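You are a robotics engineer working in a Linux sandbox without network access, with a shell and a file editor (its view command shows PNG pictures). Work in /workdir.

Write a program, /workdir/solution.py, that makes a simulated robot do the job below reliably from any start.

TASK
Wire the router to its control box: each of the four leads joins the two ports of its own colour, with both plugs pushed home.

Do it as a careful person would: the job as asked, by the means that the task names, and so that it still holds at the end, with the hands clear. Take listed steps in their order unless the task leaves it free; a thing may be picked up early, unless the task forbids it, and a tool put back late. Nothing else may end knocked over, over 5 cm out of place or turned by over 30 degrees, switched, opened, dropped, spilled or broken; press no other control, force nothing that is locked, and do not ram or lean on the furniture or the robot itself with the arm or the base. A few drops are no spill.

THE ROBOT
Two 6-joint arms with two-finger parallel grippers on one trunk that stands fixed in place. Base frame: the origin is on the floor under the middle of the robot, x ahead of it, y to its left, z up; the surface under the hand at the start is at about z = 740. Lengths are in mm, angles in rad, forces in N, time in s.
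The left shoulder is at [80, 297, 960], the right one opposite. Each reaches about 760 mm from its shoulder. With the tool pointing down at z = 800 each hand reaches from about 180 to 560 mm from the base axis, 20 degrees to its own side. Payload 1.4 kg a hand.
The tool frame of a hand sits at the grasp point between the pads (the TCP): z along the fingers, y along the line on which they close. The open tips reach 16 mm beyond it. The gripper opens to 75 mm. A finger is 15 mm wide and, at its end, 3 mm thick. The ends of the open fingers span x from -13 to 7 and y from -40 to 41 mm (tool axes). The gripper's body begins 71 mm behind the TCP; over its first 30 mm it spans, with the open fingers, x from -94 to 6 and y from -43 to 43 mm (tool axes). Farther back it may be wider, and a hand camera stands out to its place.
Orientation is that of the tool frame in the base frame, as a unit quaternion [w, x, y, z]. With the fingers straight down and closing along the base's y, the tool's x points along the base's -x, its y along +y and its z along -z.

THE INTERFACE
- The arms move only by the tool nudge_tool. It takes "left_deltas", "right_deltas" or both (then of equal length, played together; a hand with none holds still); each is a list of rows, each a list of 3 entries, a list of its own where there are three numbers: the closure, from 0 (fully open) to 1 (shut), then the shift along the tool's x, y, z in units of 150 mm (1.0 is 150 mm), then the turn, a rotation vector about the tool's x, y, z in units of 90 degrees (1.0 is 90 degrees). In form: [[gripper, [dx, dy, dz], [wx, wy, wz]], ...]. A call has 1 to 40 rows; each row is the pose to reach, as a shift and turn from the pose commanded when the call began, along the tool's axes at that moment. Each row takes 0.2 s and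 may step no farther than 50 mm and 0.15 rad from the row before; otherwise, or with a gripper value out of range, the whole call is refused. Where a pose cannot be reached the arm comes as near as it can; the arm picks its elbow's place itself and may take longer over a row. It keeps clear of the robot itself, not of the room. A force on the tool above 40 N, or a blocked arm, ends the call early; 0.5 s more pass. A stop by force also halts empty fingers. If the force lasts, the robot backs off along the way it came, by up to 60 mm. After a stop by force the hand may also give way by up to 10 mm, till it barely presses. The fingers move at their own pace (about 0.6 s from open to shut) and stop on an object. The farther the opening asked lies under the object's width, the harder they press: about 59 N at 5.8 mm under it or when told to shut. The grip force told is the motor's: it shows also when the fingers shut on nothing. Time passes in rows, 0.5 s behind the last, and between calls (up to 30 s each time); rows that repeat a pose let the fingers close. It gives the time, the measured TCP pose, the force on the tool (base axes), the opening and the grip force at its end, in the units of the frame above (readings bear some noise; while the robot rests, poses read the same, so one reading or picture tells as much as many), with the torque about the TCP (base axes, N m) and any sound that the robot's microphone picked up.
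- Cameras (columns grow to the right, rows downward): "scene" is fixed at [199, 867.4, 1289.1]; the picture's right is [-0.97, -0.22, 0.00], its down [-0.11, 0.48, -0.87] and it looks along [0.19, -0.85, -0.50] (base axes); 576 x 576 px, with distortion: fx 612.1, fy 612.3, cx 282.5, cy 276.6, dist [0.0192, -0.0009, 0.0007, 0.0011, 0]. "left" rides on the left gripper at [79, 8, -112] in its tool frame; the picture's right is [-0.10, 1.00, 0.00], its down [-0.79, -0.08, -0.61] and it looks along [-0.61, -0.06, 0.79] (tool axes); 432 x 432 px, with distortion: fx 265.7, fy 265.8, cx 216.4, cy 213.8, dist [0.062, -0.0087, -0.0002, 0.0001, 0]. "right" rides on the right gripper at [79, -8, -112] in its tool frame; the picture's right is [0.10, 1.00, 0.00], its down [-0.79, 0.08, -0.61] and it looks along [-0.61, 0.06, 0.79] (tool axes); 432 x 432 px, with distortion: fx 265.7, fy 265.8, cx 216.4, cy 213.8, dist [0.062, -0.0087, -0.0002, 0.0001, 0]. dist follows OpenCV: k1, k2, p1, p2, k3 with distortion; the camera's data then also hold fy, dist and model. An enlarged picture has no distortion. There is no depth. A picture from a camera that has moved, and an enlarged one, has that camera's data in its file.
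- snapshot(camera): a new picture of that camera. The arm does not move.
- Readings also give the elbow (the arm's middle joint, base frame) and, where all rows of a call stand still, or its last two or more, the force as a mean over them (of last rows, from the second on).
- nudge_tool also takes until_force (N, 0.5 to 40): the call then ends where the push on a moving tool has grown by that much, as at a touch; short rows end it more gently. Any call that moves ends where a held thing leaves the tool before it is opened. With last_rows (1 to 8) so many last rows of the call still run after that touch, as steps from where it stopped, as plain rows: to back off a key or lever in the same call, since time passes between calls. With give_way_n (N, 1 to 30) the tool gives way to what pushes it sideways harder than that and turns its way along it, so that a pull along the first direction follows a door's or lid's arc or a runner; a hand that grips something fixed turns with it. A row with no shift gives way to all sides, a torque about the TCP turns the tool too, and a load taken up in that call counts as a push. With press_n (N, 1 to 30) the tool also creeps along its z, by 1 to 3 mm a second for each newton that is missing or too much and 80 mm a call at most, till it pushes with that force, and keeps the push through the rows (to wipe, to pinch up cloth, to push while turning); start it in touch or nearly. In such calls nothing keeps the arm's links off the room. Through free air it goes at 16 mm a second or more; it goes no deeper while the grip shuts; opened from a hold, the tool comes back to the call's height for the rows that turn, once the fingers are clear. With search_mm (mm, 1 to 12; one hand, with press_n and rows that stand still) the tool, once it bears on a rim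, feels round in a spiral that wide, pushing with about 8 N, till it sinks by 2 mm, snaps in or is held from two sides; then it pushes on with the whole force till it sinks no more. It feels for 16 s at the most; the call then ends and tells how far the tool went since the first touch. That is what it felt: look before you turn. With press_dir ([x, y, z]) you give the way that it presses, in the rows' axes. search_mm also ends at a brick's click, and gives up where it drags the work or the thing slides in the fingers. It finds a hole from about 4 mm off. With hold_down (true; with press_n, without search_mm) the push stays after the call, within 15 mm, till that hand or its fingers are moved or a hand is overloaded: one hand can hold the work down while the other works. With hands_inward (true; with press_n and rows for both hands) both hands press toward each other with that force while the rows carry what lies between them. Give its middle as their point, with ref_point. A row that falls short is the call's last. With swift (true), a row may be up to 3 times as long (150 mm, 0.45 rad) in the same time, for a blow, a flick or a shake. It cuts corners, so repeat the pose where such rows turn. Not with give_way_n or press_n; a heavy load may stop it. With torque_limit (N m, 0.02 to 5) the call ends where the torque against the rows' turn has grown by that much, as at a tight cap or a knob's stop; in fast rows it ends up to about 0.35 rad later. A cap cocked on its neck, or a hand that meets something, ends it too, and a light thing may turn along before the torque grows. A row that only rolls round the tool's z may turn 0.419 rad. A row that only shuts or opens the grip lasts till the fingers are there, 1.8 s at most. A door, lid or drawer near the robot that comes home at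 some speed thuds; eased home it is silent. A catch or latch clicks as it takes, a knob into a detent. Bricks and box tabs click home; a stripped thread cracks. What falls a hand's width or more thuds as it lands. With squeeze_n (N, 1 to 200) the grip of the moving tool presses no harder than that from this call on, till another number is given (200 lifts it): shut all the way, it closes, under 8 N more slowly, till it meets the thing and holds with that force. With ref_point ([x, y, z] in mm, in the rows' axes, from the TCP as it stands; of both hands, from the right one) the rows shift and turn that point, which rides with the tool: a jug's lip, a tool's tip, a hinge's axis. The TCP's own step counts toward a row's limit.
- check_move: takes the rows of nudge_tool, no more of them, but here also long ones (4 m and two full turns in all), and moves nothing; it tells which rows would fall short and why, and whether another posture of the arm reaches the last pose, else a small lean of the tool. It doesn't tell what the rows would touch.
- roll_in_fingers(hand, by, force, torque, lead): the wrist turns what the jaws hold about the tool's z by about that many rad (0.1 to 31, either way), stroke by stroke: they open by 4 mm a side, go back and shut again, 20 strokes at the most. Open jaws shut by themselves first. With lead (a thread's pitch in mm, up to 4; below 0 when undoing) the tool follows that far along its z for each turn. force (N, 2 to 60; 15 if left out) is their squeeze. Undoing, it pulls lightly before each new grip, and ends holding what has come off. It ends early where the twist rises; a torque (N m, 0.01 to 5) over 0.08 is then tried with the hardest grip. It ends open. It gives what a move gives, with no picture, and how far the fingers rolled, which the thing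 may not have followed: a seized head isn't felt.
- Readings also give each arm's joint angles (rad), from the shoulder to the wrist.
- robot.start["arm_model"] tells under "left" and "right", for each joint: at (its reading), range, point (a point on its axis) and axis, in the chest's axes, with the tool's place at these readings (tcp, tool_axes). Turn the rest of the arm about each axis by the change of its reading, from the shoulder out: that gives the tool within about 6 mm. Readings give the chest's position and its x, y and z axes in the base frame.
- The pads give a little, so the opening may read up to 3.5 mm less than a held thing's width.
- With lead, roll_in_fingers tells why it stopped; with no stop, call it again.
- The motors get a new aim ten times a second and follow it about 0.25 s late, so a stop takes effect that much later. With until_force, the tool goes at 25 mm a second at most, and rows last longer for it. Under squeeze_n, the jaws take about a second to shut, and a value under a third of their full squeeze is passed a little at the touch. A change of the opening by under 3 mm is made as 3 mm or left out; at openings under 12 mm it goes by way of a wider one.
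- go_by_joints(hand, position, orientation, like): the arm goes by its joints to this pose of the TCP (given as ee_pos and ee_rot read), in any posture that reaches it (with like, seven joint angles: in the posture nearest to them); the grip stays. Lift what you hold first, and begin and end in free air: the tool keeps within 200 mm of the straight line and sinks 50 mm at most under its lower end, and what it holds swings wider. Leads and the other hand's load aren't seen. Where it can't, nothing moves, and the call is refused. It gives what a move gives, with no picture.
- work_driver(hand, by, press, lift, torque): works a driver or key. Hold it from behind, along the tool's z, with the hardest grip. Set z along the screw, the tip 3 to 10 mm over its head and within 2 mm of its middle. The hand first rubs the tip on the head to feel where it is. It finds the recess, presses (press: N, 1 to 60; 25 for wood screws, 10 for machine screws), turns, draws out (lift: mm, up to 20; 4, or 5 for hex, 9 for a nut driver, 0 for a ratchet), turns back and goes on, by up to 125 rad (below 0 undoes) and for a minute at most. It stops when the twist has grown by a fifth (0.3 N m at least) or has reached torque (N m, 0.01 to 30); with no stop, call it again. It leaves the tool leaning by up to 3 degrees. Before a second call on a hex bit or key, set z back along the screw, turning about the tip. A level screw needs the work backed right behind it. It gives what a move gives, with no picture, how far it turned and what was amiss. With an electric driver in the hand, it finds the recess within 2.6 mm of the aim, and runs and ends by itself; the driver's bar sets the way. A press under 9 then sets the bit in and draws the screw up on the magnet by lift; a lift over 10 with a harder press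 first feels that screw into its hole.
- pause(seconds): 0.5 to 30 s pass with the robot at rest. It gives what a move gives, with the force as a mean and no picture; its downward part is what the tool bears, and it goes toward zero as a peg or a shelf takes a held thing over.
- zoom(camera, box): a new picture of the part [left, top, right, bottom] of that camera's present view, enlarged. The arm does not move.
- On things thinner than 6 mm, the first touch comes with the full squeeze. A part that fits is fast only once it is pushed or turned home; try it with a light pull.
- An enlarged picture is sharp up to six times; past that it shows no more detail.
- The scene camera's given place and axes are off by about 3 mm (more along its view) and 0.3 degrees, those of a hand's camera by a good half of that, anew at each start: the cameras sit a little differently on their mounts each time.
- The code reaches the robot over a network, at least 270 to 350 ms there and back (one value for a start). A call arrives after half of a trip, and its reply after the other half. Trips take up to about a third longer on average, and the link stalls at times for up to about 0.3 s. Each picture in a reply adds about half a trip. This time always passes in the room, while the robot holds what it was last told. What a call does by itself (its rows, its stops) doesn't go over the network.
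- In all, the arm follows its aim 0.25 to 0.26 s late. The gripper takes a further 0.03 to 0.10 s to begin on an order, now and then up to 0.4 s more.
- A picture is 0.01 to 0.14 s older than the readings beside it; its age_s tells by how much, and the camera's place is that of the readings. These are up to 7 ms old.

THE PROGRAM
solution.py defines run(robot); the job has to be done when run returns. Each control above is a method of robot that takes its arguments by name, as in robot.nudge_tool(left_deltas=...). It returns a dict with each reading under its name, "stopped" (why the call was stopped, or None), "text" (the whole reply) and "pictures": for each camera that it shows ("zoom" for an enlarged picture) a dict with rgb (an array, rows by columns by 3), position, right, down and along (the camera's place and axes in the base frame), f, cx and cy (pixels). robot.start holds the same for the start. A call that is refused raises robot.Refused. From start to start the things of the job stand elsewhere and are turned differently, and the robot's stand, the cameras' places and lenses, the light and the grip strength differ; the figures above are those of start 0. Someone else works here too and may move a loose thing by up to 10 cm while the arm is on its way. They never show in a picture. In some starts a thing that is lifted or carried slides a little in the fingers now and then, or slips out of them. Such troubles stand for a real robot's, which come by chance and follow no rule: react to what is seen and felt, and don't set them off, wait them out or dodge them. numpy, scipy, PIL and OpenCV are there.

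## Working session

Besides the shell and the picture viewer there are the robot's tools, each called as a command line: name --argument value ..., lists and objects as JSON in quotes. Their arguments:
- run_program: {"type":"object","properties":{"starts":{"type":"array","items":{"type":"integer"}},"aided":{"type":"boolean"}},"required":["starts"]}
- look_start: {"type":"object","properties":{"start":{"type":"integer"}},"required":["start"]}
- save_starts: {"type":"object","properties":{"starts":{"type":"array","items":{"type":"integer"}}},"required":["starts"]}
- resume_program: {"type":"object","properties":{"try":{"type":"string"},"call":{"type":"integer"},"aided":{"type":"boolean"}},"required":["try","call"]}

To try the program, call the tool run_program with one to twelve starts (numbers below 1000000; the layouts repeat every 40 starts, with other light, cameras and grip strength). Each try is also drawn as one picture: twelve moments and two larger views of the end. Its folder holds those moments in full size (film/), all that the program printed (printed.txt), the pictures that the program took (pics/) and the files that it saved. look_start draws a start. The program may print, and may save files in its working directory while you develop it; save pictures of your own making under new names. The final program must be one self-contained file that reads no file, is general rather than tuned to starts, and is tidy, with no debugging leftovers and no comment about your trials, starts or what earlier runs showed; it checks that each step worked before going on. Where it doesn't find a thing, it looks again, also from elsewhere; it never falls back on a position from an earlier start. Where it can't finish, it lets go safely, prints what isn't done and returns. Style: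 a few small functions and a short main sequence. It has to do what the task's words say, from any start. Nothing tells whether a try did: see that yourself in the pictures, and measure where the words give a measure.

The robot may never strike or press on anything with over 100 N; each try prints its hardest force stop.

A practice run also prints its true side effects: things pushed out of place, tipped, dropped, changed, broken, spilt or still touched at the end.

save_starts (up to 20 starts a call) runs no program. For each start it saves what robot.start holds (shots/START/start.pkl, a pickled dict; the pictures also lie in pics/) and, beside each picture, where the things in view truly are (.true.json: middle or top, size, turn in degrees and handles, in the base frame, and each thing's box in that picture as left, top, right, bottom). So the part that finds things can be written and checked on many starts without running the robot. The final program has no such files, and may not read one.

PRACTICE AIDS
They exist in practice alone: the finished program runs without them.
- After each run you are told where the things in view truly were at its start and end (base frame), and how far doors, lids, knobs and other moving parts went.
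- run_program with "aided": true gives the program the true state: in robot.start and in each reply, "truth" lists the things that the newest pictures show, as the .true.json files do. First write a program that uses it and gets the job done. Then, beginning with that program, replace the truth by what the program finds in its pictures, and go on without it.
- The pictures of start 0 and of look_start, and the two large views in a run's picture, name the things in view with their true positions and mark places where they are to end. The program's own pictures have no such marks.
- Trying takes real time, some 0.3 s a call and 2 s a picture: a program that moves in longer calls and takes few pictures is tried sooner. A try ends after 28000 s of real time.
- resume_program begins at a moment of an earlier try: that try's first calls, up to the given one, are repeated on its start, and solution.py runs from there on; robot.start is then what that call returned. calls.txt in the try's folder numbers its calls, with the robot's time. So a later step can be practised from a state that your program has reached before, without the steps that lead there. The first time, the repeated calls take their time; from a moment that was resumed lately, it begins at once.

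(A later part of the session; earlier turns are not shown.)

run_program --starts '[6,11,14,15,16,17,19,20,22,23,25,27]'

```text
start 6: the program ran to its end; ended at 722 s after 447 calls; force stops 0; side effects: none; picture: runs/020_start6/film.png
truly, at the start (base frame, mm): yellow lead middle [289.0, 141.0, 743.0]; yellow plug middle [288.0, 401.0, 748.0], turned 0.0 degrees; yellow plug middle [290.0, -118.0, 748.0], turned -180.0 degrees; red lead middle [335.0, 113.0, 743.0]; red plug middle [328.0, 373.0, 748.0], turned 1.0 degrees; red plug middle [342.0, -146.0, 748.0], turned -179.0 degrees; green lead middle [378.0, 33.0, 743.0]; green plug middle [372.0, 295.0, 748.0], turned 2.0 degrees; green plug middle [386.0, -229.0, 748.0], turned -178.0 degrees; blue lead middle [441.0, 57.0, 743.0]; blue plug middle [436.0, 318.0, 748.0], turned 1.0 degrees; blue plug middle [449.0, -205.0, 748.0], turned -179.0 degrees; short divider middle [430.0, -279.0, 789.0], turned 0.0 degrees; short divider middle [430.0, -325.0, 789.0], turned 0.0 degrees; side slat middle [410.0, -380.0, 763.0], turned 0.0 degrees; side slat middle [410.0, -418.0, 763.0], turned 0.0 degrees
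truly, at the end (base frame, mm): yellow lead middle [393.0, 66.0, 775.0]; yellow plug middle [473.0, 273.0, 785.0], turned -89.0 degrees; yellow plug middle [473.0, -139.0, 785.0], turned -90.0 degrees; red lead middle [347.0, 111.0, 759.0]; red plug middle [473.0, 227.0, 785.0], turned -90.0 degrees; red plug middle [473.0, -1.0, 785.0], turned -90.0 degrees; green lead middle [354.0, 44.0, 759.0]; green plug middle [475.0, 181.0, 785.0], turned -90.0 degrees; green plug middle [475.0, -93.0, 785.0], turned -90.0 degrees; blue lead middle [379.0, 133.0, 758.0]; blue plug middle [474.0, 319.0, 785.0], turned -90.0 degrees; blue plug middle [475.0, -47.0, 785.0], turned -90.0 degrees; side slat middle [410.0, -456.0, 763.0], turned 0.0 degrees; side slat middle [410.0, -418.0, 763.0], turned 0.0 degrees; side slat middle [410.0, -380.0, 763.0], turned 0.0 degrees; short divider middle [430.0, -325.0, 789.0], turned 0.0 degrees
All eight plugs are home.

start 11: the program ran to its end; ended at 708 s after 420 calls; force stops 0; side effects: none; picture: runs/020_start11/film.png
truly, at the start (base frame, mm): yellow lead middle [293.0, 86.0, 743.0]; yellow plug middle [283.0, 346.0, 748.0], turned 2.0 degrees; yellow plug middle [304.0, -173.0, 748.0], turned -178.0 degrees; red lead middle [335.0, 179.0, 743.0]; red plug middle [325.0, 438.0, 748.0], turned 2.0 degrees; red plug middle [346.0, -81.0, 748.0], turned -178.0 degrees; green lead middle [392.0, 167.0, 743.0]; green plug middle [385.0, 429.0, 748.0], turned 2.0 degrees; green plug middle [401.0, -95.0, 748.0], turned -178.0 degrees; blue lead middle [442.0, 117.0, 743.0]; blue plug middle [428.0, 378.0, 748.0], turned 3.0 degrees; blue plug middle [459.0, -145.0, 748.0], turned -177.0 degrees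; side slat middle [410.0, -406.0, 763.0], turned 0.0 degrees; side slat middle [410.0, -368.0, 763.0], turned 0.0 degrees; side slat middle [410.0, -330.0, 763.0], turned 0.0 degrees; short divider middle [430.0, -275.0, 789.0], turned 0.0 degrees
truly, at the end (base frame, mm): yellow lead middle [393.0, 116.0, 778.0]; yellow plug middle [473.0, 323.0, 785.0], turned -89.0 degrees; yellow plug middle [472.0, -88.0, 785.0], turned -93.0 degrees; red lead middle [347.0, 168.0, 760.0]; red plug middle [473.0, 277.0, 785.0], turned -91.0 degrees; red plug middle [473.0, 49.0, 785.0], turned -90.0 degrees; green lead middle [357.0, 109.0, 760.0]; green plug middle [475.0, 231.0, 785.0], turned -90.0 degrees; green plug middle [475.0, -43.0, 785.0], turned -86.0 degrees; blue lead middle [379.0, 185.0, 757.0]; blue plug middle [474.0, 369.0, 785.0], turned -90.0 degrees; blue plug middle [474.0, 3.0, 785.0], turned -90.0 degrees; side slat middle [410.0, -406.0, 763.0], turned 0.0 degrees; handle bar middle [312.0, -590.0, 749.0], turned -90.0 degrees; side slat middle [410.0, -368.0, 763.0], turned 0.0 degrees; side slat middle [410.0, -330.0, 763.0], turned 0.0 degrees
All eight plugs are home.

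start 14: the program ran to its end; ended at 704 s after 441 calls; force stops 0; side effects: none; picture: runs/020_start14/film.png
truly, at the start (base frame, mm): yellow lead middle [358.0, 187.0, 743.0]; yellow plug middle [363.0, 447.0, 748.0], turned -1.0 degrees; yellow plug middle [353.0, -73.0, 748.0], turned 179.0 degrees; red lead middle [390.0, 110.0, 743.0]; red plug middle [396.0, 370.0, 748.0], turned -1.0 degrees; red plug middle [386.0, -150.0, 748.0], turned 179.0 degrees; green lead middle [433.0, 157.0, 743.0]; green plug middle [443.0, 418.0, 748.0], turned -2.0 degrees; green plug middle [424.0, -105.0, 748.0], turned 178.0 degrees; blue lead middle [488.0, 140.0, 743.0]; blue plug middle [497.0, 401.0, 748.0], turned -2.0 degrees; blue plug middle [481.0, -122.0, 748.0], turned 178.0 degrees; side slat middle [460.0, -406.0, 763.0], turned 0.0 degrees; side slat middle [460.0, -368.0, 763.0], turned 0.0 degrees; side slat middle [460.0, -330.0, 763.0], turned 0.0 degrees; short divider middle [480.0, -275.0, 789.0], turned 0.0 degrees
truly, at the end (base frame, mm): yellow lead middle [444.0, 115.0, 772.0]; yellow plug middle [523.0, 323.0, 785.0], turned -89.0 degrees; yellow plug middle [523.0, -89.0, 785.0], turned -90.0 degrees; red lead middle [397.0, 164.0, 761.0]; red plug middle [523.0, 277.0, 785.0], turned -90.0 degrees; red plug middle [523.0, 49.0, 785.0], turned -90.0 degrees; green lead middle [405.0, 93.0, 757.0]; green plug middle [525.0, 231.0, 785.0], turned -90.0 degrees; green plug middle [525.0, -43.0, 785.0], turned -90.0 degrees; blue lead middle [430.0, 184.0, 758.0]; blue plug middle [524.0, 369.0, 785.0], turned -90.0 degrees; blue plug middle [524.0, 3.0, 785.0], turned -90.0 degrees; handle bar middle [362.0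, -590.0, 749.0], turned -90.0 degrees; side slat middle [460.0, -406.0, 763.0], turned 0.0 degrees; side slat middle [460.0, -368.0, 763.0], turned 0.0 degrees; side slat middle [460.0, -330.0, 763.0], turned 0.0 degrees
All eight plugs are home.

start 15: the program ran to its end; ended at 709 s after 450 calls; force stops 0; side effects: none; picture: runs/020_start15/film.png
truly, at the start (base frame, mm): yellow lead middle [343.0, 30.0, 743.0]; yellow plug middle [350.0, 289.0, 748.0], turned -2.0 degrees; yellow plug middle [336.0, -230.0, 748.0], turned 178.0 degrees; red lead middle [395.0, 81.0, 743.0]; red plug middle [394.0, 341.0, 748.0], turned 0.0 degrees; red plug middle [396.0, -178.0, 748.0], turned -178.0 degrees; green lead middle [455.0, 39.0, 744.0]; green plug middle [458.0, 300.0, 748.0], turned -2.0 degrees; green plug middle [449.0, -222.0, 748.0], turned 172.0 degrees; blue lead middle [451.0, -15.0, 743.0]; blue plug middle [500.0, 240.0, 748.0], turned -11.0 degrees; blue plug middle [401.0, -270.0, 748.0], turned 172.0 degrees; short divider middle [480.0, -329.0, 789.0], turned 0.0 degrees; short divider middle [480.0, -375.0, 789.0], turned 0.0 degrees; side slat middle [460.0, -430.0, 763.0], turned 0.0 degrees; side slat middle [460.0, -468.0, 763.0], turned 0.0 degrees
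truly, at the end (base frame, mm): yellow lead middle [444.0, 16.0, 775.0]; yellow plug middle [523.0, 223.0, 785.0], turned -90.0 degrees; yellow plug middle [523.0, -189.0, 785.0], turned -90.0 degrees; red lead middle [398.0, 64.0, 759.0]; red plug middle [523.0, 177.0, 785.0], turned -91.0 degrees; red plug middle [523.0, -51.0, 785.0], turned -90.0 degrees; green lead middle [416.0, 7.0, 757.0]; green plug middle [525.0, 131.0, 785.0], turned -90.0 degrees; green plug middle [525.0, -143.0, 785.0], turned -90.0 degrees; blue lead middle [427.0, 77.0, 756.0]; blue plug middle [524.0, 269.0, 784.0], turned -89.0 degrees; blue plug middle [524.0, -97.0, 785.0], turned -90.0 degrees; side slat middle [460.0, -468.0, 763.0], turned 0.0 degrees; side slat middle [460.0, -506.0, 763.0], turned 0.0 degrees; side slat middle [460.0, -430.0, 763.0], turned 0.0 degrees; short divider middle [480.0, -375.0, 789.0], turned 0.0 degrees
All eight plugs are home.

start 16: the program ran to its end; ended at 669 s after 426 calls; force stops 0; side effects: none; picture: runs/020_start16/film.png
truly, at the start (base frame, mm): yellow lead middle [292.0, 42.0, 743.0]; yellow plug middle [294.0, 302.0, 748.0], turned -1.0 degrees; yellow plug middle [289.0, -217.0, 748.0], turned 179.0 degrees; red lead middle [325.0, 129.0, 743.0]; red plug middle [328.0, 388.0, 748.0], turned -1.0 degrees; red plug middle [323.0, -131.0, 748.0], turned 179.0 degrees; green lead middle [353.0, 41.0, 743.0]; green plug middle [368.0, 303.0, 748.0], turned -3.0 degrees; green plug middle [339.0, -221.0, 748.0], turned 177.0 degrees; blue lead middle [448.0, 118.0, 743.0]; blue plug middle [437.0, 379.0, 748.0], turned 3.0 degrees; blue plug middle [461.0, -144.0, 748.0], turned -177.0 degrees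; short divider middle [430.0, -279.0, 789.0], turned 0.0 degrees; short divider middle [430.0, -325.0, 789.0], turned 0.0 degrees; side slat middle [410.0, -380.0, 763.0], turned 0.0 degrees; side slat middle [410.0, -418.0, 763.0], turned 0.0 degrees
truly, at the end (base frame, mm): yellow lead middle [393.0, 65.0, 775.0]; yellow plug middle [473.0, 273.0, 785.0], turned -89.0 degrees; yellow plug middle [473.0, -139.0, 785.0], turned -90.0 degrees; red lead middle [347.0, 114.0, 759.0]; red plug middle [473.0, 227.0, 785.0], turned -90.0 degrees; red plug middle [473.0, -1.0, 785.0], turned -91.0 degrees; green lead middle [354.0, 46.0, 759.0]; green plug middle [475.0, 181.0, 785.0], turned -90.0 degrees; green plug middle [475.0, -93.0, 785.0], turned -90.0 degrees; blue lead middle [379.0, 135.0, 758.0]; blue plug middle [474.0, 319.0, 785.0], turned -90.0 degrees; blue plug middle [474.0, -47.0, 785.0], turned -90.0 degrees; side slat middle [410.0, -456.0, 763.0], turned 0.0 degrees; side slat middle [410.0, -418.0, 763.0], turned 0.0 degrees; side slat middle [410.0, -380.0, 763.0], turned 0.0 degrees; short divider middle [430.0, -325.0, 789.0], turned 0.0 degrees
All eight plugs are home.

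start 17: the program ran to its end; ended at 693 s after 415 calls; force stops 0; side effects: none; picture: runs/020_start17/film.png
truly, at the start (base frame, mm): yellow lead middle [340.0, 192.0, 743.0]; yellow plug middle [329.0, 451.0, 748.0], turned 2.0 degrees; yellow plug middle [351.0, -68.0, 748.0], turned -178.0 degrees; red lead middle [387.0, 202.0, 743.0]; red plug middle [373.0, 461.0, 748.0], turned 3.0 degrees; red plug middle [401.0, -58.0, 748.0], turned -177.0 degrees; green lead middle [433.0, 221.0, 743.0]; green plug middle [428.0, 483.0, 748.0], turned 1.0 degrees; green plug middle [439.0, -41.0, 748.0], turned -179.0 degrees; blue lead middle [487.0, 150.0, 743.0]; blue plug middle [478.0, 411.0, 748.0], turned 2.0 degrees; blue plug middle [499.0, -112.0, 748.0], turned -178.0 degrees; short divider middle [480.0, -179.0, 789.0], turned 0.0 degrees; short divider middle [480.0, -225.0, 789.0], turned 0.0 degrees; side slat middle [460.0, -280.0, 763.0], turned 0.0 degrees; side slat middle [460.0, -318.0, 763.0], turned 0.0 degrees
truly, at the end (base frame, mm): yellow lead middle [443.0, 165.0, 776.0]; yellow plug middle [523.0, 373.0, 785.0], turned -89.0 degrees; yellow plug middle [523.0, -39.0, 785.0], turned -90.0 degrees; red lead middle [397.0, 215.0, 760.0]; red plug middle [523.0, 327.0, 785.0], turned -90.0 degrees; red plug middle [523.0, 99.0, 785.0], turned -90.0 degrees; green lead middle [403.0, 154.0, 759.0]; green plug middle [525.0, 281.0, 785.0], turned -90.0 degrees; green plug middle [525.0, 7.0, 785.0], turned -89.0 degrees; blue lead middle [429.0, 235.0, 758.0]; blue plug middle [524.0, 419.0, 785.0], turned -90.0 degrees; blue plug middle [524.0, 53.0, 785.0], turned -90.0 degrees; handle bar middle [362.0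, -540.0, 749.0], turned -90.0 degrees; side slat middle [460.0, -356.0, 763.0], turned 0.0 degrees; side slat middle [460.0, -318.0, 763.0], turned 0.0 degrees; side slat middle [460.0, -280.0, 763.0], turned 0.0 degrees
All eight plugs are home.

start 19: the program ran to its end; ended at 1121 s after 717 calls; force stops 0; side effects: none; picture: runs/020_start19/film.png
truly, at the start (base frame, mm): yellow lead middle [285.0, 71.0, 743.0]; yellow plug middle [294.0, 331.0, 748.0], turned -2.0 degrees; yellow plug middle [277.0, -188.0, 748.0], turned 178.0 degrees; red lead middle [348.0, 118.0, 743.0]; red plug middle [342.0, 378.0, 748.0], turned 1.0 degrees; red plug middle [354.0, -142.0, 748.0], turned -179.0 degrees; green lead middle [387.0, 94.0, 743.0]; green plug middle [388.0, 356.0, 748.0], turned 0.0 degrees; green plug middle [388.0, -168.0, 748.0], turned -180.0 degrees; blue lead middle [430.0, 52.0, 743.0]; blue plug middle [432.0, 314.0, 748.0], turned 0.0 degrees; blue plug middle [430.0, -209.0, 748.0], turned 180.0 degrees; short divider middle [430.0, -279.0, 789.0], turned 0.0 degrees; short divider middle [430.0, -325.0, 789.0], turned 0.0 degrees; side slat middle [410.0, -380.0, 763.0], turned 0.0 degrees; side slat middle [410.0, -418.0, 763.0], turned 0.0 degrees
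truly, at the end (base frame, mm): yellow lead middle [313.0, 113.0, 754.0]; yellow plug middle [473.0, 273.0, 785.0], turned -90.0 degrees; yellow plug middle [277.0, -134.0, 748.0], turned -178.0 degrees; red lead middle [348.0, 113.0, 761.0]; red plug middle [473.0, 227.0, 785.0], turned -91.0 degrees; red plug middle [473.0, -1.0, 785.0], turned -90.0 degrees; green lead middle [356.0, 58.0, 760.0]; green plug middle [475.0, 181.0, 785.0], turned -90.0 degrees; green plug middle [475.0, -93.0, 785.0], turned -83.0 degrees; blue lead middle [379.0, 135.0, 758.0]; blue plug middle [474.0, 319.0, 785.0], turned -90.0 degrees; blue plug middle [474.0, -47.0, 785.0], turned -90.0 degrees; side slat middle [410.0, -456.0, 763.0], turned 0.0 degrees; side slat middle [410.0, -418.0, 763.0], turned 0.0 degrees; side slat middle [410.0, -380.0, 763.0], turned 0.0 degrees; short divider middle [430.0, -325.0, 789.0], turned 0.0 degrees
Not done: yellow plug at the right box

start 20: the program ran to its end; ended at 747 s after 470 calls; force stops 0; side effects: none; picture: runs/020_start20/film.png
truly, at the start (base frame, mm): yellow lead middle [288.0, 125.0, 743.0]; yellow plug middle [288.0, 384.0, 748.0], turned 0.0 degrees; yellow plug middle [287.0, -135.0, 748.0], turned 180.0 degrees; red lead middle [340.0, 188.0, 743.0]; red plug middle [348.0, 447.0, 748.0], turned -2.0 degrees; red plug middle [333.0, -72.0, 748.0], turned 178.0 degrees; green lead middle [411.0, 174.0, 743.0]; green plug middle [411.0, 436.0, 748.0], turned 0.0 degrees; green plug middle [412.0, -88.0, 748.0], turned -180.0 degrees; blue lead middle [456.0, 169.0, 743.0]; blue plug middle [454.0, 431.0, 748.0], turned 1.0 degrees; blue plug middle [461.0, -92.0, 748.0], turned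 -179.0 degrees; short divider middle [430.0, -229.0, 789.0], turned 0.0 degrees; short divider middle [430.0, -275.0, 789.0], turned 0.0 degrees; side slat middle [410.0, -330.0, 763.0], turned 0.0 degrees; side slat middle [410.0, -368.0, 763.0], turned 0.0 degrees
truly, at the end (base frame, mm): yellow lead middle [393.0, 116.0, 776.0]; yellow plug middle [473.0, 323.0, 785.0], turned -89.0 degrees; yellow plug middle [473.0, -89.0, 785.0], turned -91.0 degrees; red lead middle [347.0, 166.0, 760.0]; red plug middle [473.0, 277.0, 785.0], turned -90.0 degrees; red plug middle [473.0, 49.0, 785.0], turned -90.0 degrees; green lead middle [354.0, 103.0, 759.0]; green plug middle [475.0, 231.0, 785.0], turned -90.0 degrees; green plug middle [475.0, -43.0, 785.0], turned -89.0 degrees; blue lead middle [379.0, 185.0, 759.0]; blue plug middle [474.0, 369.0, 785.0], turned -90.0 degrees; blue plug middle [474.0, 4.0, 785.0], turned -91.0 degrees; side slat middle [410.0, -406.0, 763.0], turned 0.0 degrees; handle bar middle [312.0, -590.0, 749.0], turned -90.0 degrees; side slat middle [410.0, -368.0, 763.0], turned 0.0 degrees; side slat middle [410.0, -330.0, 763.0], turned 0.0 degrees
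All eight plugs are home.

start 22: the program ran to its end; ended at 1237 s after 760 calls; force stops 0; side effects: none; picture: runs/020_start22/film.png
truly, at the start (base frame, mm): yellow lead middle [344.0, 141.0, 743.0]; yellow plug middle [346.0, 400.0, 748.0], turned 0.0 degrees; yellow plug middle [343.0, -119.0, 748.0], turned 180.0 degrees; red lead middle [395.0, 160.0, 743.0]; red plug middle [395.0, 420.0, 748.0], turned 0.0 degrees; red plug middle [395.0, -100.0, 748.0], turned -180.0 degrees; green lead middle [413.0, 76.0, 743.0]; green plug middle [450.0, 335.0, 748.0], turned -8.0 degrees; green plug middle [379.0, -184.0, 748.0], turned 173.0 degrees; blue lead middle [487.0, 191.0, 743.0]; blue plug middle [479.0, 452.0, 748.0], turned 2.0 degrees; blue plug middle [498.0, -70.0, 748.0], turned -178.0 degrees; short divider middle [480.0, -229.0, 789.0], turned 0.0 degrees; short divider middle [480.0, -275.0, 789.0], turned 0.0 degrees; side slat middle [460.0, -330.0, 763.0], turned 0.0 degrees
truly, at the end (base frame, mm): yellow lead middle [437.0, 121.0, 775.0]; yellow plug middle [523.0, 322.0, 785.0], turned -89.0 degrees; yellow plug middle [522.0, -88.0, 785.0], turned -93.0 degrees; red lead middle [415.0, 152.0, 771.0]; red plug middle [523.0, 277.0, 785.0], turned -90.0 degrees; red plug middle [523.0, 49.0, 785.0], turned -90.0 degrees; green lead middle [413.0, 89.0, 756.0]; green plug middle [525.0, 231.0, 785.0], turned -90.0 degrees; green plug middle [525.0, -43.0, 785.0], turned -90.0 degrees; blue lead middle [436.0, 169.0, 765.0]; blue plug middle [518.0, 370.0, 782.0], turned -92.0 degrees; blue plug middle [524.0, 3.0, 785.0], turned -90.0 degrees; handle bar middle [362.0, -590.0, 749.0], turned -90.0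 degrees; side slat middle [460.0, -406.0, 763.0], turned 0.0 degrees; side slat middle [460.0, -368.0, 763.0], turned 0.0 degrees; side slat middle [460.0, -330.0, 763.0], turned 0.0 degrees
Not done: blue plug at the left box

start 23: the program ran to its end; ended at 846 s after 502 calls; force stops 0; side effects: none; picture: runs/020_start23/film.png
truly, at the start (base frame, mm): yellow lead middle [304.0, 2.0, 744.0]; yellow plug middle [297.0, 260.0, 749.0], turned 8.0 degrees; yellow plug middle [307.0, -257.0, 748.0], turned -179.0 degrees; red lead middle [325.0, 91.0, 744.0]; red plug middle [305.0, 349.0, 748.0], turned 5.0 degrees; red plug middle [341.0, -167.0, 748.0], turned -176.0 degrees; green lead middle [404.0, -2.0, 743.0]; green plug middle [394.0, 260.0, 748.0], turned 2.0 degrees; green plug middle [416.0, -264.0, 748.0], turned -178.0 degrees; blue lead middle [452.0, 0.0, 743.0]; blue plug middle [449.0, 262.0, 748.0], turned 1.0 degrees; blue plug middle [457.0, -261.0, 748.0], turned -179.0 degrees; short divider middle [430.0, -329.0, 789.0], turned 0.0 degrees; short divider middle [430.0, -375.0, 789.0], turned 0.0 degrees; side slat middle [410.0, -430.0, 763.0], turned 0.0 degrees
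truly, at the end (base frame, mm): yellow lead middle [394.0, 15.0, 774.0]; yellow plug middle [473.0, 223.0, 785.0], turned -89.0 degrees; yellow plug middle [473.0, -189.0, 785.0], turned -90.0 degrees; red lead middle [348.0, 67.0, 759.0]; red plug middle [473.0, 177.0, 785.0], turned -90.0 degrees; red plug middle [472.0, -50.0, 785.0], turned -92.0 degrees; green lead middle [354.0, -5.0, 758.0]; green plug middle [475.0, 131.0, 785.0], turned -90.0 degrees; green plug middle [475.0, -143.0, 785.0], turned -90.0 degrees; blue lead middle [378.0, 82.0, 757.0]; blue plug middle [473.0, 268.0, 784.0], turned -89.0 degrees; blue plug middle [474.0, -97.0, 785.0], turned -90.0 degrees; side slat middle [410.0, -468.0, 763.0], turned 0.0 degrees; side slat middle [410.0, -506.0, 763.0], turned 0.0 degrees; side slat middle [410.0, -430.0, 763.0], turned 0.0 degrees; short divider middle [430.0, -375.0, 789.0], turned 0.0 degrees
Not done: blue plug at the left box

start 25: the program ran to its end; ended at 710 s after 465 calls; force stops 0; side effects: none; picture: runs/020_start25/film.png
truly, at the start (base frame, mm): yellow lead middle [294.0, -23.0, 743.0]; yellow plug middle [276.0, 236.0, 748.0], turned 4.0 degrees; yellow plug middle [312.0, -282.0, 748.0], turned -176.0 degrees; red lead middle [432.0, 138.0, 744.0]; red plug middle [425.0, 395.0, 748.0], turned -5.0 degrees; red plug middle [449.0, -118.0, 748.0], turned -172.0 degrees; green lead middle [334.0, 54.0, 743.0]; green plug middle [321.0, 316.0, 748.0], turned 3.0 degrees; green plug middle [348.0, -207.0, 748.0], turned -177.0 degrees; blue lead middle [422.0, 69.0, 743.0]; blue plug middle [395.0, 328.0, 748.0], turned 6.0 degrees; blue plug middle [445.0, -192.0, 748.0], turned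 -176.0 degrees; short divider middle [430.0, -279.0, 789.0], turned 0.0 degrees; short divider middle [430.0, -325.0, 789.0], turned 0.0 degrees; side slat middle [410.0, -380.0, 763.0], turned 0.0 degrees
truly, at the end (base frame, mm): yellow lead middle [393.0, 64.0, 775.0]; yellow plug middle [473.0, 272.0, 785.0], turned -88.0 degrees; yellow plug middle [473.0, -139.0, 785.0], turned -90.0 degrees; red lead middle [349.0, 112.0, 758.0]; red plug middle [473.0, 227.0, 785.0], turned -90.0 degrees; red plug middle [473.0, -1.0, 785.0], turned -89.0 degrees; green lead middle [354.0, 44.0, 760.0]; green plug middle [475.0, 181.0, 785.0], turned -90.0 degrees; green plug middle [475.0, -93.0, 785.0], turned -90.0 degrees; blue lead middle [380.0, 135.0, 757.0]; blue plug middle [474.0, 319.0, 785.0], turned -90.0 degrees; blue plug middle [474.0, -47.0, 785.0], turned -90.0 degrees; side slat middle [410.0, -456.0, 763.0], turned 0.0 degrees; side slat middle [410.0, -418.0, 763.0], turned 0.0 degrees; side slat middle [410.0, -380.0, 763.0], turned 0.0 degrees; handle bar middle [312.0, -640.0, 749.0], turned -90.0 degrees
All eight plugs are home.

start 27: the program ran to its end; ended at 788 s after 490 calls; force stops 0; side effects: none; picture: runs/020_start27/film.png
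truly, at the start (base frame, mm): yellow lead middle [303.0, -61.0, 743.0]; yellow plug middle [318.0, 198.0, 748.0], turned -4.0 degrees; yellow plug middle [287.0, -320.0, 748.0], turned 177.0 degrees; red lead middle [329.0, 9.0, 743.0]; red plug middle [339.0, 268.0, 748.0], turned -2.0 degrees; red plug middle [320.0, -251.0, 748.0], turned 178.0 degrees; green lead middle [382.0, -56.0, 743.0]; green plug middle [373.0, 206.0, 748.0], turned 2.0 degrees; green plug middle [392.0, -318.0, 748.0], turned -178.0 degrees; blue lead middle [458.0, 1.0, 743.0]; blue plug middle [463.0, 262.0, 748.0], turned -1.0 degrees; blue plug middle [455.0, -261.0, 748.0], turned 179.0 degrees; short divider middle [430.0, -379.0, 789.0], turned 0.0 degrees; short divider middle [430.0, -425.0, 789.0], turned 0.0 degrees; side slat middle [410.0, -480.0, 763.0], turned 0.0 degrees; end panel middle [600.0, -450.0, 885.0], turned 180.0 degrees
truly, at the end (base frame, mm): yellow lead middle [393.0, -36.0, 775.0]; yellow plug middle [473.0, 172.0, 785.0], turned -89.0 degrees; yellow plug middle [473.0, -239.0, 785.0], turned -90.0 degrees; red lead middle [348.0, 12.0, 759.0]; red plug middle [473.0, 127.0, 785.0], turned -90.0 degrees; red plug middle [473.0, -101.0, 785.0], turned -89.0 degrees; green lead middle [355.0, -55.0, 759.0]; green plug middle [475.0, 81.0, 785.0], turned -90.0 degrees; green plug middle [475.0, -193.0, 785.0], turned -90.0 degrees; blue lead middle [379.0, 33.0, 759.0]; blue plug middle [474.0, 219.0, 785.0], turned -90.0 degrees; blue plug middle [475.0, -147.0, 785.0], turned -90.0 degrees; short divider middle [430.0, -425.0, 789.0], turned 0.0 degrees; side slat middle [410.0, -480.0, 763.0], turned 0.0 degrees; short divider middle [430.0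, -379.0, 789.0], turned 0.0 degrees; side slat middle [410.0, -518.0, 763.0], turned 0.0 degrees
All eight plugs are home.
```

```bash
cd /workdir && ls src tmp && wc -l src/* && cat src/a_geom.py src/b_view.py src/c_model.py
```

```text
src:
a_geom.py
b_view.py
c_model.py
d_arm.py
e_find.py
f_pick.py
g_job.py

tmp:
a2.py
base.py
brief.sh
c1.py
c2.py
d1.py
dbg.py
dev.py
e.py
e2.py
ed.py
exp.py
exp_id.py
expbase.py
f1.py
f2.py
f3.py
feas.py
g1.py
g2.py
h1.py
h2.py
h3.py
h4.py
k2.py
k3.py
kin.py
log.sh
m_left_0.png
m_left_12.png
m_right_0.png
m_right_12.png
m_scene_0.png
m_scene_12.png
m_scene_18.png
m_scene_6.png
mont.py
p1.py
plot.py
r1.py
r2.py
r3.py
r4.py
rep.py
src_v1
src_v2
src_v3
t.png
t1.py
tile.py
v0.py
   93 src/a_geom.py
  104 src/b_view.py
  169 src/c_model.py
  178 src/d_arm.py
  144 src/e_find.py
  182 src/f_pick.py
  224 src/g_job.py
 1094 total
import collections
import functools
import itertools

import cv2
import numpy as np
from scipy import ndimage
from scipy.optimize import nnls
from scipy.spatial.transform import Rotation

X, Y, Z = np.eye(3)
inv = np.linalg.inv
norm = np.linalg.norm


def pose(place=(0, 0, 0), turn=(0, 0, 0)):
    """A 4x4 transform from a place and a rotation vector or matrix."""
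    T = np.eye(4)
    turn = np.asarray(turn, float)
    T[:3, :3] = turn if turn.ndim == 2 else cv2.Rodrigues(turn)[0]
    T[:3, 3] = place
    return T


def rotvec(T):
    return Rotation.from_matrix(T[:3, :3]).as_rotvec()


def carry(T, points):
    return np.asarray(points, float) @ T[:3, :3].T + T[:3, 3]


def gap(A, B):
    """The shift and turn, in the outer frame, that lead from pose A to pose B."""
    return np.r_[B[:3, 3] - A[:3, 3], rotvec(B @ inv(A))]


def shifted(T, step):
    """Pose T shifted, and turned about its own place, along the outer axes."""
    step = np.r_[step, np.zeros(6 - len(step))]
    return pose(T[:3, 3] + step[:3], pose(turn=step[3:])[:3, :3] @ T[:3, :3])


def heading(T):
    return np.arctan2(T[1, 0], T[0, 0])


def hand_pose(place, yaw, tilt):
    """The tool with its fingers down, tipped forward by tilt and facing yaw."""
    return pose(place, yaw * Z) @ pose(turn=(np.pi - tilt) * Y)


class Chain:
    """The kinematics of one arm."""
    JOINTS = [0, 1, 3, 4, 5, 6]

    def __init__(self, start, side):
        model = start["arm_model"][side]
        self.at, self.range, points, axes = (np.array(model[key], float)[self.JOINTS]
                                             for key in ("at", "range", "point", "axis"))
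        chest = pose(start["chest position"], np.array(start["chest axes"]).T)
        self.points = carry(chest, points)
        self.axes = axes @ chest[:3, :3].T / norm(axes, axis=1)[:, None]
        self.tool = chest @ pose(model["tcp"], Rotation.from_matrix(np.array(model["tool_axes"]).T).as_matrix())

    def forward(self, q):
        """The tool's pose and its Jacobian (mm and rad)."""
        T, points, axes = np.eye(4), [], []
        for point, axis, angle in zip(self.points, self.axes, q - self.at):
            points.append(carry(T, point))
            axes.append(T[:3, :3] @ axis)
            T = T @ pose(point, axis * angle) @ pose(-point)
        T = T @ self.tool
        return T, np.c_[np.cross(axes, T[:3, 3] - np.array(points)), axes].T

    def inverse(self, T, q, margin=0.0):
        """Joint angles for a pose, and by how much (mm) they miss it.

        With a margin, the joints stay that far from their stops and the elbow stays bent.
        """
        weight = np.array([1, 1, 1, 200, 200, 200])
        low, high = self.range[:, 0] + margin, self.range[:, 1] - margin
        low[2] += 0.38 * (margin > 0)
        for _ in range(30):
            here, J = self.forward(q)
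            miss, J = gap(here, T) * weight, J * weight[:, None]
            pull = J.T @ miss
            J[:, (q <= low) & (pull < 0) | (q >= high) & (pull > 0)] = 0
            step = np.linalg.solve(J.T @ J + 20 * np.eye(6), J.T @ miss)
            q, last = np.clip(q + step / max(1, abs(step).max() / 0.3), low, high), q
            if abs(q - last).max() < 2e-5:
                break
        return q, norm(miss)


# ---------------------------------------------------------------- pictures

COLOURS = {  # hue, its tolerance (degrees), least saturation
    "yellow": (49, 11, 0.52), "red": (358, 16, 0.48), "green": (133, 30, 0.38), "blue": (222, 18, 0.52)}


class View:
    """A picture with its camera. T is the camera's pose as the arm reads it."""

    def __init__(self, reply):
        picture = next(iter(reply["pictures"].values()))
        self.rgb = picture["rgb"].astype(np.float32)
        self.size = np.array(self.rgb.shape[1::-1])
        axes = np.array([picture["right"], picture["down"], picture["along"]]).T
        self.T = pose(picture["position"], Rotation.from_matrix(axes).as_matrix())
        self.f = np.array([picture["f"], picture.get("fy", picture["f"])])
        self.centre = np.array([picture["cx"], picture["cy"]])
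        self.k1, self.k2 = picture.get("dist", np.zeros(2))[:2]
        self.hsv = cv2.cvtColor(cv2.GaussianBlur(self.rgb, (0, 0), 0.7) / 255, cv2.COLOR_RGB2HSV)
        self.masks = {colour: self.mask(*limits) for colour, limits in COLOURS.items()}
        r, g, b = self.layers = np.moveaxis(cv2.GaussianBlur(self.rgb, (0, 0), 0.6), -1, 0)
        self.strengths = {"red": r - np.maximum(g, b), "green": g - np.maximum(r, b),
                          "blue": b - np.maximum(r, g), "yellow": np.minimum(r, g) - b}

    def mask(self, hue, tolerance, saturation):
        h, s, v = np.moveaxis(self.hsv, -1, 0)
        vivid = (s * np.maximum(1, v / 0.65) > saturation) & (v > 0.13)
        return (vivid & (abs((h - hue + 180) % 360 - 180) < tolerance)).astype(np.float32)

    def project(self, points):
        """Pixels of points given in the camera's frame."""
        flat = points[..., :2] / np.maximum(points[..., 2:], 1)
        r2 = np.minimum((flat ** 2).sum(-1, keepdims=True), 3)
        return self.centre + self.f * flat * (1 + self.k1 * r2 + self.k2 * r2 ** 2)

    def pixels(self, points):
        """Pixels of points given in the base frame."""
        return self.project(carry(inv(self.T), points))


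def sample(image, pixels, outside=0.0):
    return ndimage.map_coordinates(image, [pixels[..., 1], pixels[..., 0]], order=1, cval=outside)


def find_edges(view, colour, pixels, normals, reach, faint):
    """How far out along each normal the nearest border of that colour lies (nan: none).

    With faint, any contrast counts where the colour's own border is lost in reflections.
    """
    steps = np.arange(-reach - 4, reach + 4.01, 0.5)
    lines, rows = pixels[:, None] + steps[:, None] * normals[:, None], np.arange(len(pixels))

    def slope(level):
        return ndimage.gaussian_filter1d(level, 1.6, axis=1, order=1)

    def nearest(contrast, allowed):
        mid = contrast[:, 8:-8]
        peaks = allowed & (mid > contrast[:, 7:-9]) & (mid >= contrast[:, 9:-7])
        at = np.argmin(np.where(peaks, abs(steps[8:-8]), 1e9), axis=1)
        a, b, c = (contrast[rows, at + 8 + k] for k in (-1, 0, 1))
        return np.where(peaks[rows, at], steps[at + 8] + 0.25 * (a - c) / np.minimum(a - 2 * b + c, -1e-6), np.nan)

    level = sample(view.strengths[colour], lines, np.nan)
    fall, inner, outer = -slope(level), level[:, 2:-14], level[:, 14:-2]
    offsets = nearest(fall, (fall[:, 8:-8] > 2) & (inner > 18) & (inner - outer > 16) & (outer < 0.55 * inner))
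    if faint:
        change = norm([slope(sample(layer, lines, np.nan)) for layer in view.layers], axis=0)
        strong = change[:, 8:-8] > np.maximum(3, 0.5 * change[:, 8:-8].max(1, keepdims=True))
        offsets = np.where(np.isnan(offsets), nearest(change, strong), offsets)
    return offsets


def fit_outline(view, outline, guess, spread, reach, faint=0):
    """Fits a thing's pose in the base frame to its coloured borders, up to reach pixels from guess.

    outline(view, T) lists (colour, points, pixel normals). The fit is drawn toward guess, whose
    uncertainty along and about its own axes is spread. Once the reach has shrunk to faint, faint
    borders count too. Gives the pose and the share of the outline that matched.
    """
    T, prior = guess, 1 / np.asarray(spread, float) ** 2
    for reach in [r for r in (40, 24, 16, 10, 6, 4, 3, 3) if r <= reach]:
        parts = outline(view, T)
        points, normals = (np.vstack([part[k] for part in parts]) for k in (1, 2))
        offsets = np.concatenate([find_edges(view, colour, view.pixels(carry(T, p)), n, reach, reach <= faint)
                                  for colour, p, n in parts])
        found = np.isfinite(offsets)
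        if found.sum() < 12:
            return T, 0.0
        points, normals = points[found], normals[found]
        aims = (view.pixels(carry(T, points)) * normals).sum(1) + offsets[found]

        def misses(T):
            return (view.pixels(carry(T, points)) * normals).sum(1) - aims

        for scale in np.geomspace(reach / 2, max(reach / 6, 0.35), 4):
            miss = misses(T)
            J = np.array([misses(T @ pose(e[:3], e[3:])) - miss for e in np.eye(6) * 1e-4]).T * 1e4
            weight = 1 / (1 + (miss / scale) ** 2) ** 2 / max(scale, 1) ** 2
            step = np.linalg.solve(J.T * weight @ J + np.diag(prior),
                                   -J.T @ (weight * miss) + prior * gap(np.eye(4), inv(T) @ guess))
            T = T @ pose(step[:3], step[3:])
    return T, (abs(misses(T)) < 0.8).sum() / len(found)


# ---------------------------------------------------------------- the things
# A plug's frame sits in the middle of its body's front face, a port's in its mouth; x points inward.

BODY_LENGTH, BODY_HEIGHT = 32.0, 16.0
SLEEVE_LENGTH, SLEEVE_RADII = 12.0, (5.0, 3.2)
BODY_WIDTH = {"yellow": 16.0, "red": 16.0, "green": 16.0, "blue": 18.0}
BODY_ROUND = {"yellow": 4.15, "red": 4.15, "green": 4.15, "blue": 2.85}
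PIN_LENGTH = {"yellow": 10.0, "red": 10.0, "green": 14.0, "blue": 13.0}
PORT_PITCH, PLATE_HALF, STRIPE, PANEL_TOP = 46.0, (18.0, 15.0), (3.0, 13.0), 23.0
TABLE, PORT_HEIGHT, HOME_GAP = 740.0, 785.0, 1.3
LYING = TABLE + BODY_HEIGHT / 2
MIDDLE = pose(-BODY_LENGTH / 2 * X)
PORT_Y = PORT_PITCH * (1.5 - np.arange(4))


def plug_hulls(colour):
    """Points on the plug's two convex parts, its body and its sleeve."""
    k = np.arange(700) + 0.5
    height, angle = 1 - k / 350, k * np.pi * (3 - np.sqrt(5))
    ball = np.c_[height, np.sqrt(1 - height ** 2)[:, None] * np.c_[np.cos(angle), np.sin(angle)]]
    half = np.array([BODY_LENGTH, BODY_WIDTH[colour], BODY_HEIGHT]) / 2
    body = np.sign(ball) * (half - BODY_ROUND[colour]) + BODY_ROUND[colour] * ball - half[0] * X
    angle = np.linspace(0, 2 * np.pi, 48, endpoint=False)
    ring = np.c_[0 * angle, np.cos(angle), np.sin(angle)]
    sleeve = np.vstack([ring * SLEEVE_RADII[0], ring * SLEEVE_RADII[1] - SLEEVE_LENGTH * X]) - BODY_LENGTH * X
    return body, sleeve


@functools.lru_cache(None)
def plug_outline(colour):
    hulls = plug_hulls(colour)

    def outline(view, T):
        rims = []
        for hull in hulls:
            pixels = view.pixels(carry(T, hull)).astype(np.float32)
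            order = cv2.convexHull(pixels, returnPoints=False)[:, 0]
            rims.append((hull[np.r_[order, order[0]]], pixels[np.r_[order, order[0]]]))
        parts = []
        for (points, pixels), (_, other), count in zip(rims, rims[::-1], (130, 50)):
            way = np.r_[0, np.cumsum(norm(np.diff(pixels, axis=0), axis=1))]
            at = np.linspace(0, way[-1], count, endpoint=False)
            side = np.diff(pixels, axis=0)[np.searchsorted(way, at, "right") - 1]
            normals = side[:, ::-1] * [1, -1] / norm(side, axis=1)[:, None]
            points = np.array([np.interp(at, way, c) for c in points.T]).T
            free = [cv2.pointPolygonTest(other, tuple(p), True) < -2 for p in view.pixels(carry(T, points))]
            free &= points[:, 0] > 0.7 - BODY_LENGTH - SLEEVE_LENGTH
            parts.append((colour, points[free], normals[free]))
        return parts
    return outline


def panel_outline(order):
    """The borders of a panel's four plates and of the stripes on its top, from left to right."""
    (wide, high), along = PLATE_HALF, np.linspace(-0.75, 0.75, 10)[:, None]
    sides = [(s * high * Z + along * wide * Y, s * Y) for s in (1, -1)]
    sides += [(s * wide * Y + along * high * Z, -s * Z) for s in (1, -1)]
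    sides += [(x * X + PANEL_TOP * Z + along * wide * Y, s * Y) for x, s in zip(STRIPE, (-1, 1))]
    points = np.vstack([side[0] for side in sides])
    tangents = np.repeat([side[1] for side in sides], len(along), axis=0)

    def outline(view, T):
        parts = []
        for colour, y in zip(order, PORT_Y):
            side = view.pixels(carry(T, points + y * Y + tangents)) - view.pixels(carry(T, points + y * Y))
            parts.append((colour, points + y * Y, side[:, ::-1] * [-1, 1] / norm(side, axis=1)[:, None]))
        return parts
    return outline


class Panel:
    """A row of four ports: its pose, its colours from left to right, and how far each plug stands out."""

    def __init__(self, T, order):
        self.T, self.order, self.outline, self.gaps, self.arm = T, order, panel_outline(order), {}, None

    def place(self, colour):
        return pose(PORT_Y[self.order.index(colour)] * Y)

    def port(self, colour):
        return self.T @ self.place(colour)

    def is_home(self, colour):
        return self.gaps.get(colour, np.inf) < HOME_GAP

    def blocks(self):
        """The space (lowest and highest corner) that the box behind the panel and its plugs take up."""
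        plugs = [([-44 - self.gaps[colour], y - 9, -8], [0, y + 9, 8])
                 for colour, y in zip(self.order, PORT_Y) if colour in self.gaps]
        return np.array([([0, -102, TABLE - PORT_HEIGHT], [250, 102, PANEL_TOP])] + plugs, float)


def corners(low, high):
    return np.array(list(itertools.product(*zip(low, high))), float)


def level_grid(middle, half, height, cell):
    xs, ys = (np.arange(m - h, m + h, cell) for m, h in zip(middle, half))
    return np.stack(np.broadcast_arrays(xs[:, None], ys, height), -1)


def spot_panels(view):
    """Rows of four plates in a picture, the clearest first."""
    found, cell = [], PORT_PITCH / 16
    for yaw in np.radians([0, -12, 12, -24, 24]):
        grid = carry(pose(turn=yaw * Z), level_grid((560, view.T[1, 3]), (220, 480), PORT_HEIGHT, cell))
        plates, pixels = {}, view.pixels(grid)
        for colour, mask in view.masks.items():
            level = sample(mask, pixels)
            flank = cv2.blur(level, (3, 7))
            plates[colour] = cv2.blur(level, (11, 7)) - (np.roll(flank, 9, 1) + np.roll(flank, -9, 1)) / 2
        for order in itertools.permutations(COLOURS):
            row = np.array([np.roll(plates[colour], -round(y / cell), 1) for colour, y in zip(order, PORT_Y)])
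            score = (row.mean(0) + row.min(0)) / 2
            at = np.unravel_index(score.argmax(), score.shape)
            found.append((score[at], pose(grid[at], yaw * Z), order))
    panels = []
    for score, T, order in sorted(found, key=lambda entry: -entry[0]):
        if score > 0.45 and all(norm(T[:3, 3] - panel.T[:3, 3]) > 150 for panel in panels):
            panels.append(Panel(T, order))
    return panels


def plug_pattern(yaw, cell):
    """Weights that answer to a plug seen from above: its colour on body and sleeve, none around them."""
    along, across = np.moveaxis(carry(pose(turn=-yaw * Z), level_grid((1, 1), (41, 41), 0, cell)), -1, 0)[:2]
    across = abs(across)
    zones = [(1.0, (abs(along) < 14) & (across < 6.5)), (0.3, (abs(along + 25) < 7) & (across < 2.5)),
             (-0.7, (abs(along) < 16) & (abs(across - 17) < 3)), (-0.3, (abs(along + 29) < 6) & (abs(across - 12) < 3)),
             (-0.4, (abs(along - 29) < 5) & (across < 8))]
    return sum(weight * zone / zone.sum() for weight, zone in zones).astype(np.float32)


def spot_plugs(view, colour, middle, half, hidden=(), least=0.7):
    """Where plugs of that colour seem to lie on the table within half of middle, the likeliest first.

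    hidden lists the corners of things that are to be overlooked.
    """
    mask, cell = view.masks[colour].copy(), 2.0
    for points in hidden:
        cv2.fillConvexPoly(mask, cv2.convexHull(view.pixels(points).clip(-3000, 3000).astype(np.int32)), 0)
    grid = level_grid(middle, np.add(half, 40), LYING, cell)
    disc, yaws = cv2.getStructuringElement(cv2.MORPH_ELLIPSE, (7, 7)), np.radians(np.arange(0, 360, 10))
    level = cv2.morphologyEx(sample(mask, view.pixels(grid)), cv2.MORPH_CLOSE, disc)  # fills in glare
    scores = np.array([cv2.filter2D(level, -1, plug_pattern(yaw, cell)) for yaw in yaws])
    best = scores.max(0) * (abs(grid[..., :2] - middle[:2]) <= half).all(-1)
    plugs = []
    while best.max() > least and len(plugs) < 4:
        i, j = np.unravel_index(best.argmax(), best.shape)
        plugs.append(pose(grid[i, j], yaws[scores[:, i, j].argmax()] * Z) @ inv(MIDDLE))
        away = norm(grid - grid[i, j], axis=-1)
        best[(away < 24) | (away < 70) & (best < 1)] = 0
    return plugs


def aim_at_panel(view, panel, T):
    """Shifts a rough panel pose across the picture until its plates cover their colours."""
    score, reach = 0, int(0.24 * view.f[0])
    for colour, y in zip(panel.order, PORT_Y):
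        plate = np.zeros(view.size[::-1], np.float32)
        for grow, weight in ((5, -0.8), (0, 1)):
            half = np.r_[0, np.add(PLATE_HALF, grow)]
            cv2.fillConvexPoly(plate, cv2.convexHull(view.pixels(carry(T, corners(-half, half) + y * Y)).astype(np.int32)), weight)
        score = score + cv2.matchTemplate(np.pad(view.masks[colour], reach), plate, cv2.TM_CCORR)
    shift = np.array(cv2.minMaxLoc(score)[3]) - reach
    ray = carry(inv(view.T), T[:3, 3])
    return view.T @ pose(np.r_[shift / view.f * ray[2], 0]) @ inv(view.T) @ T
```

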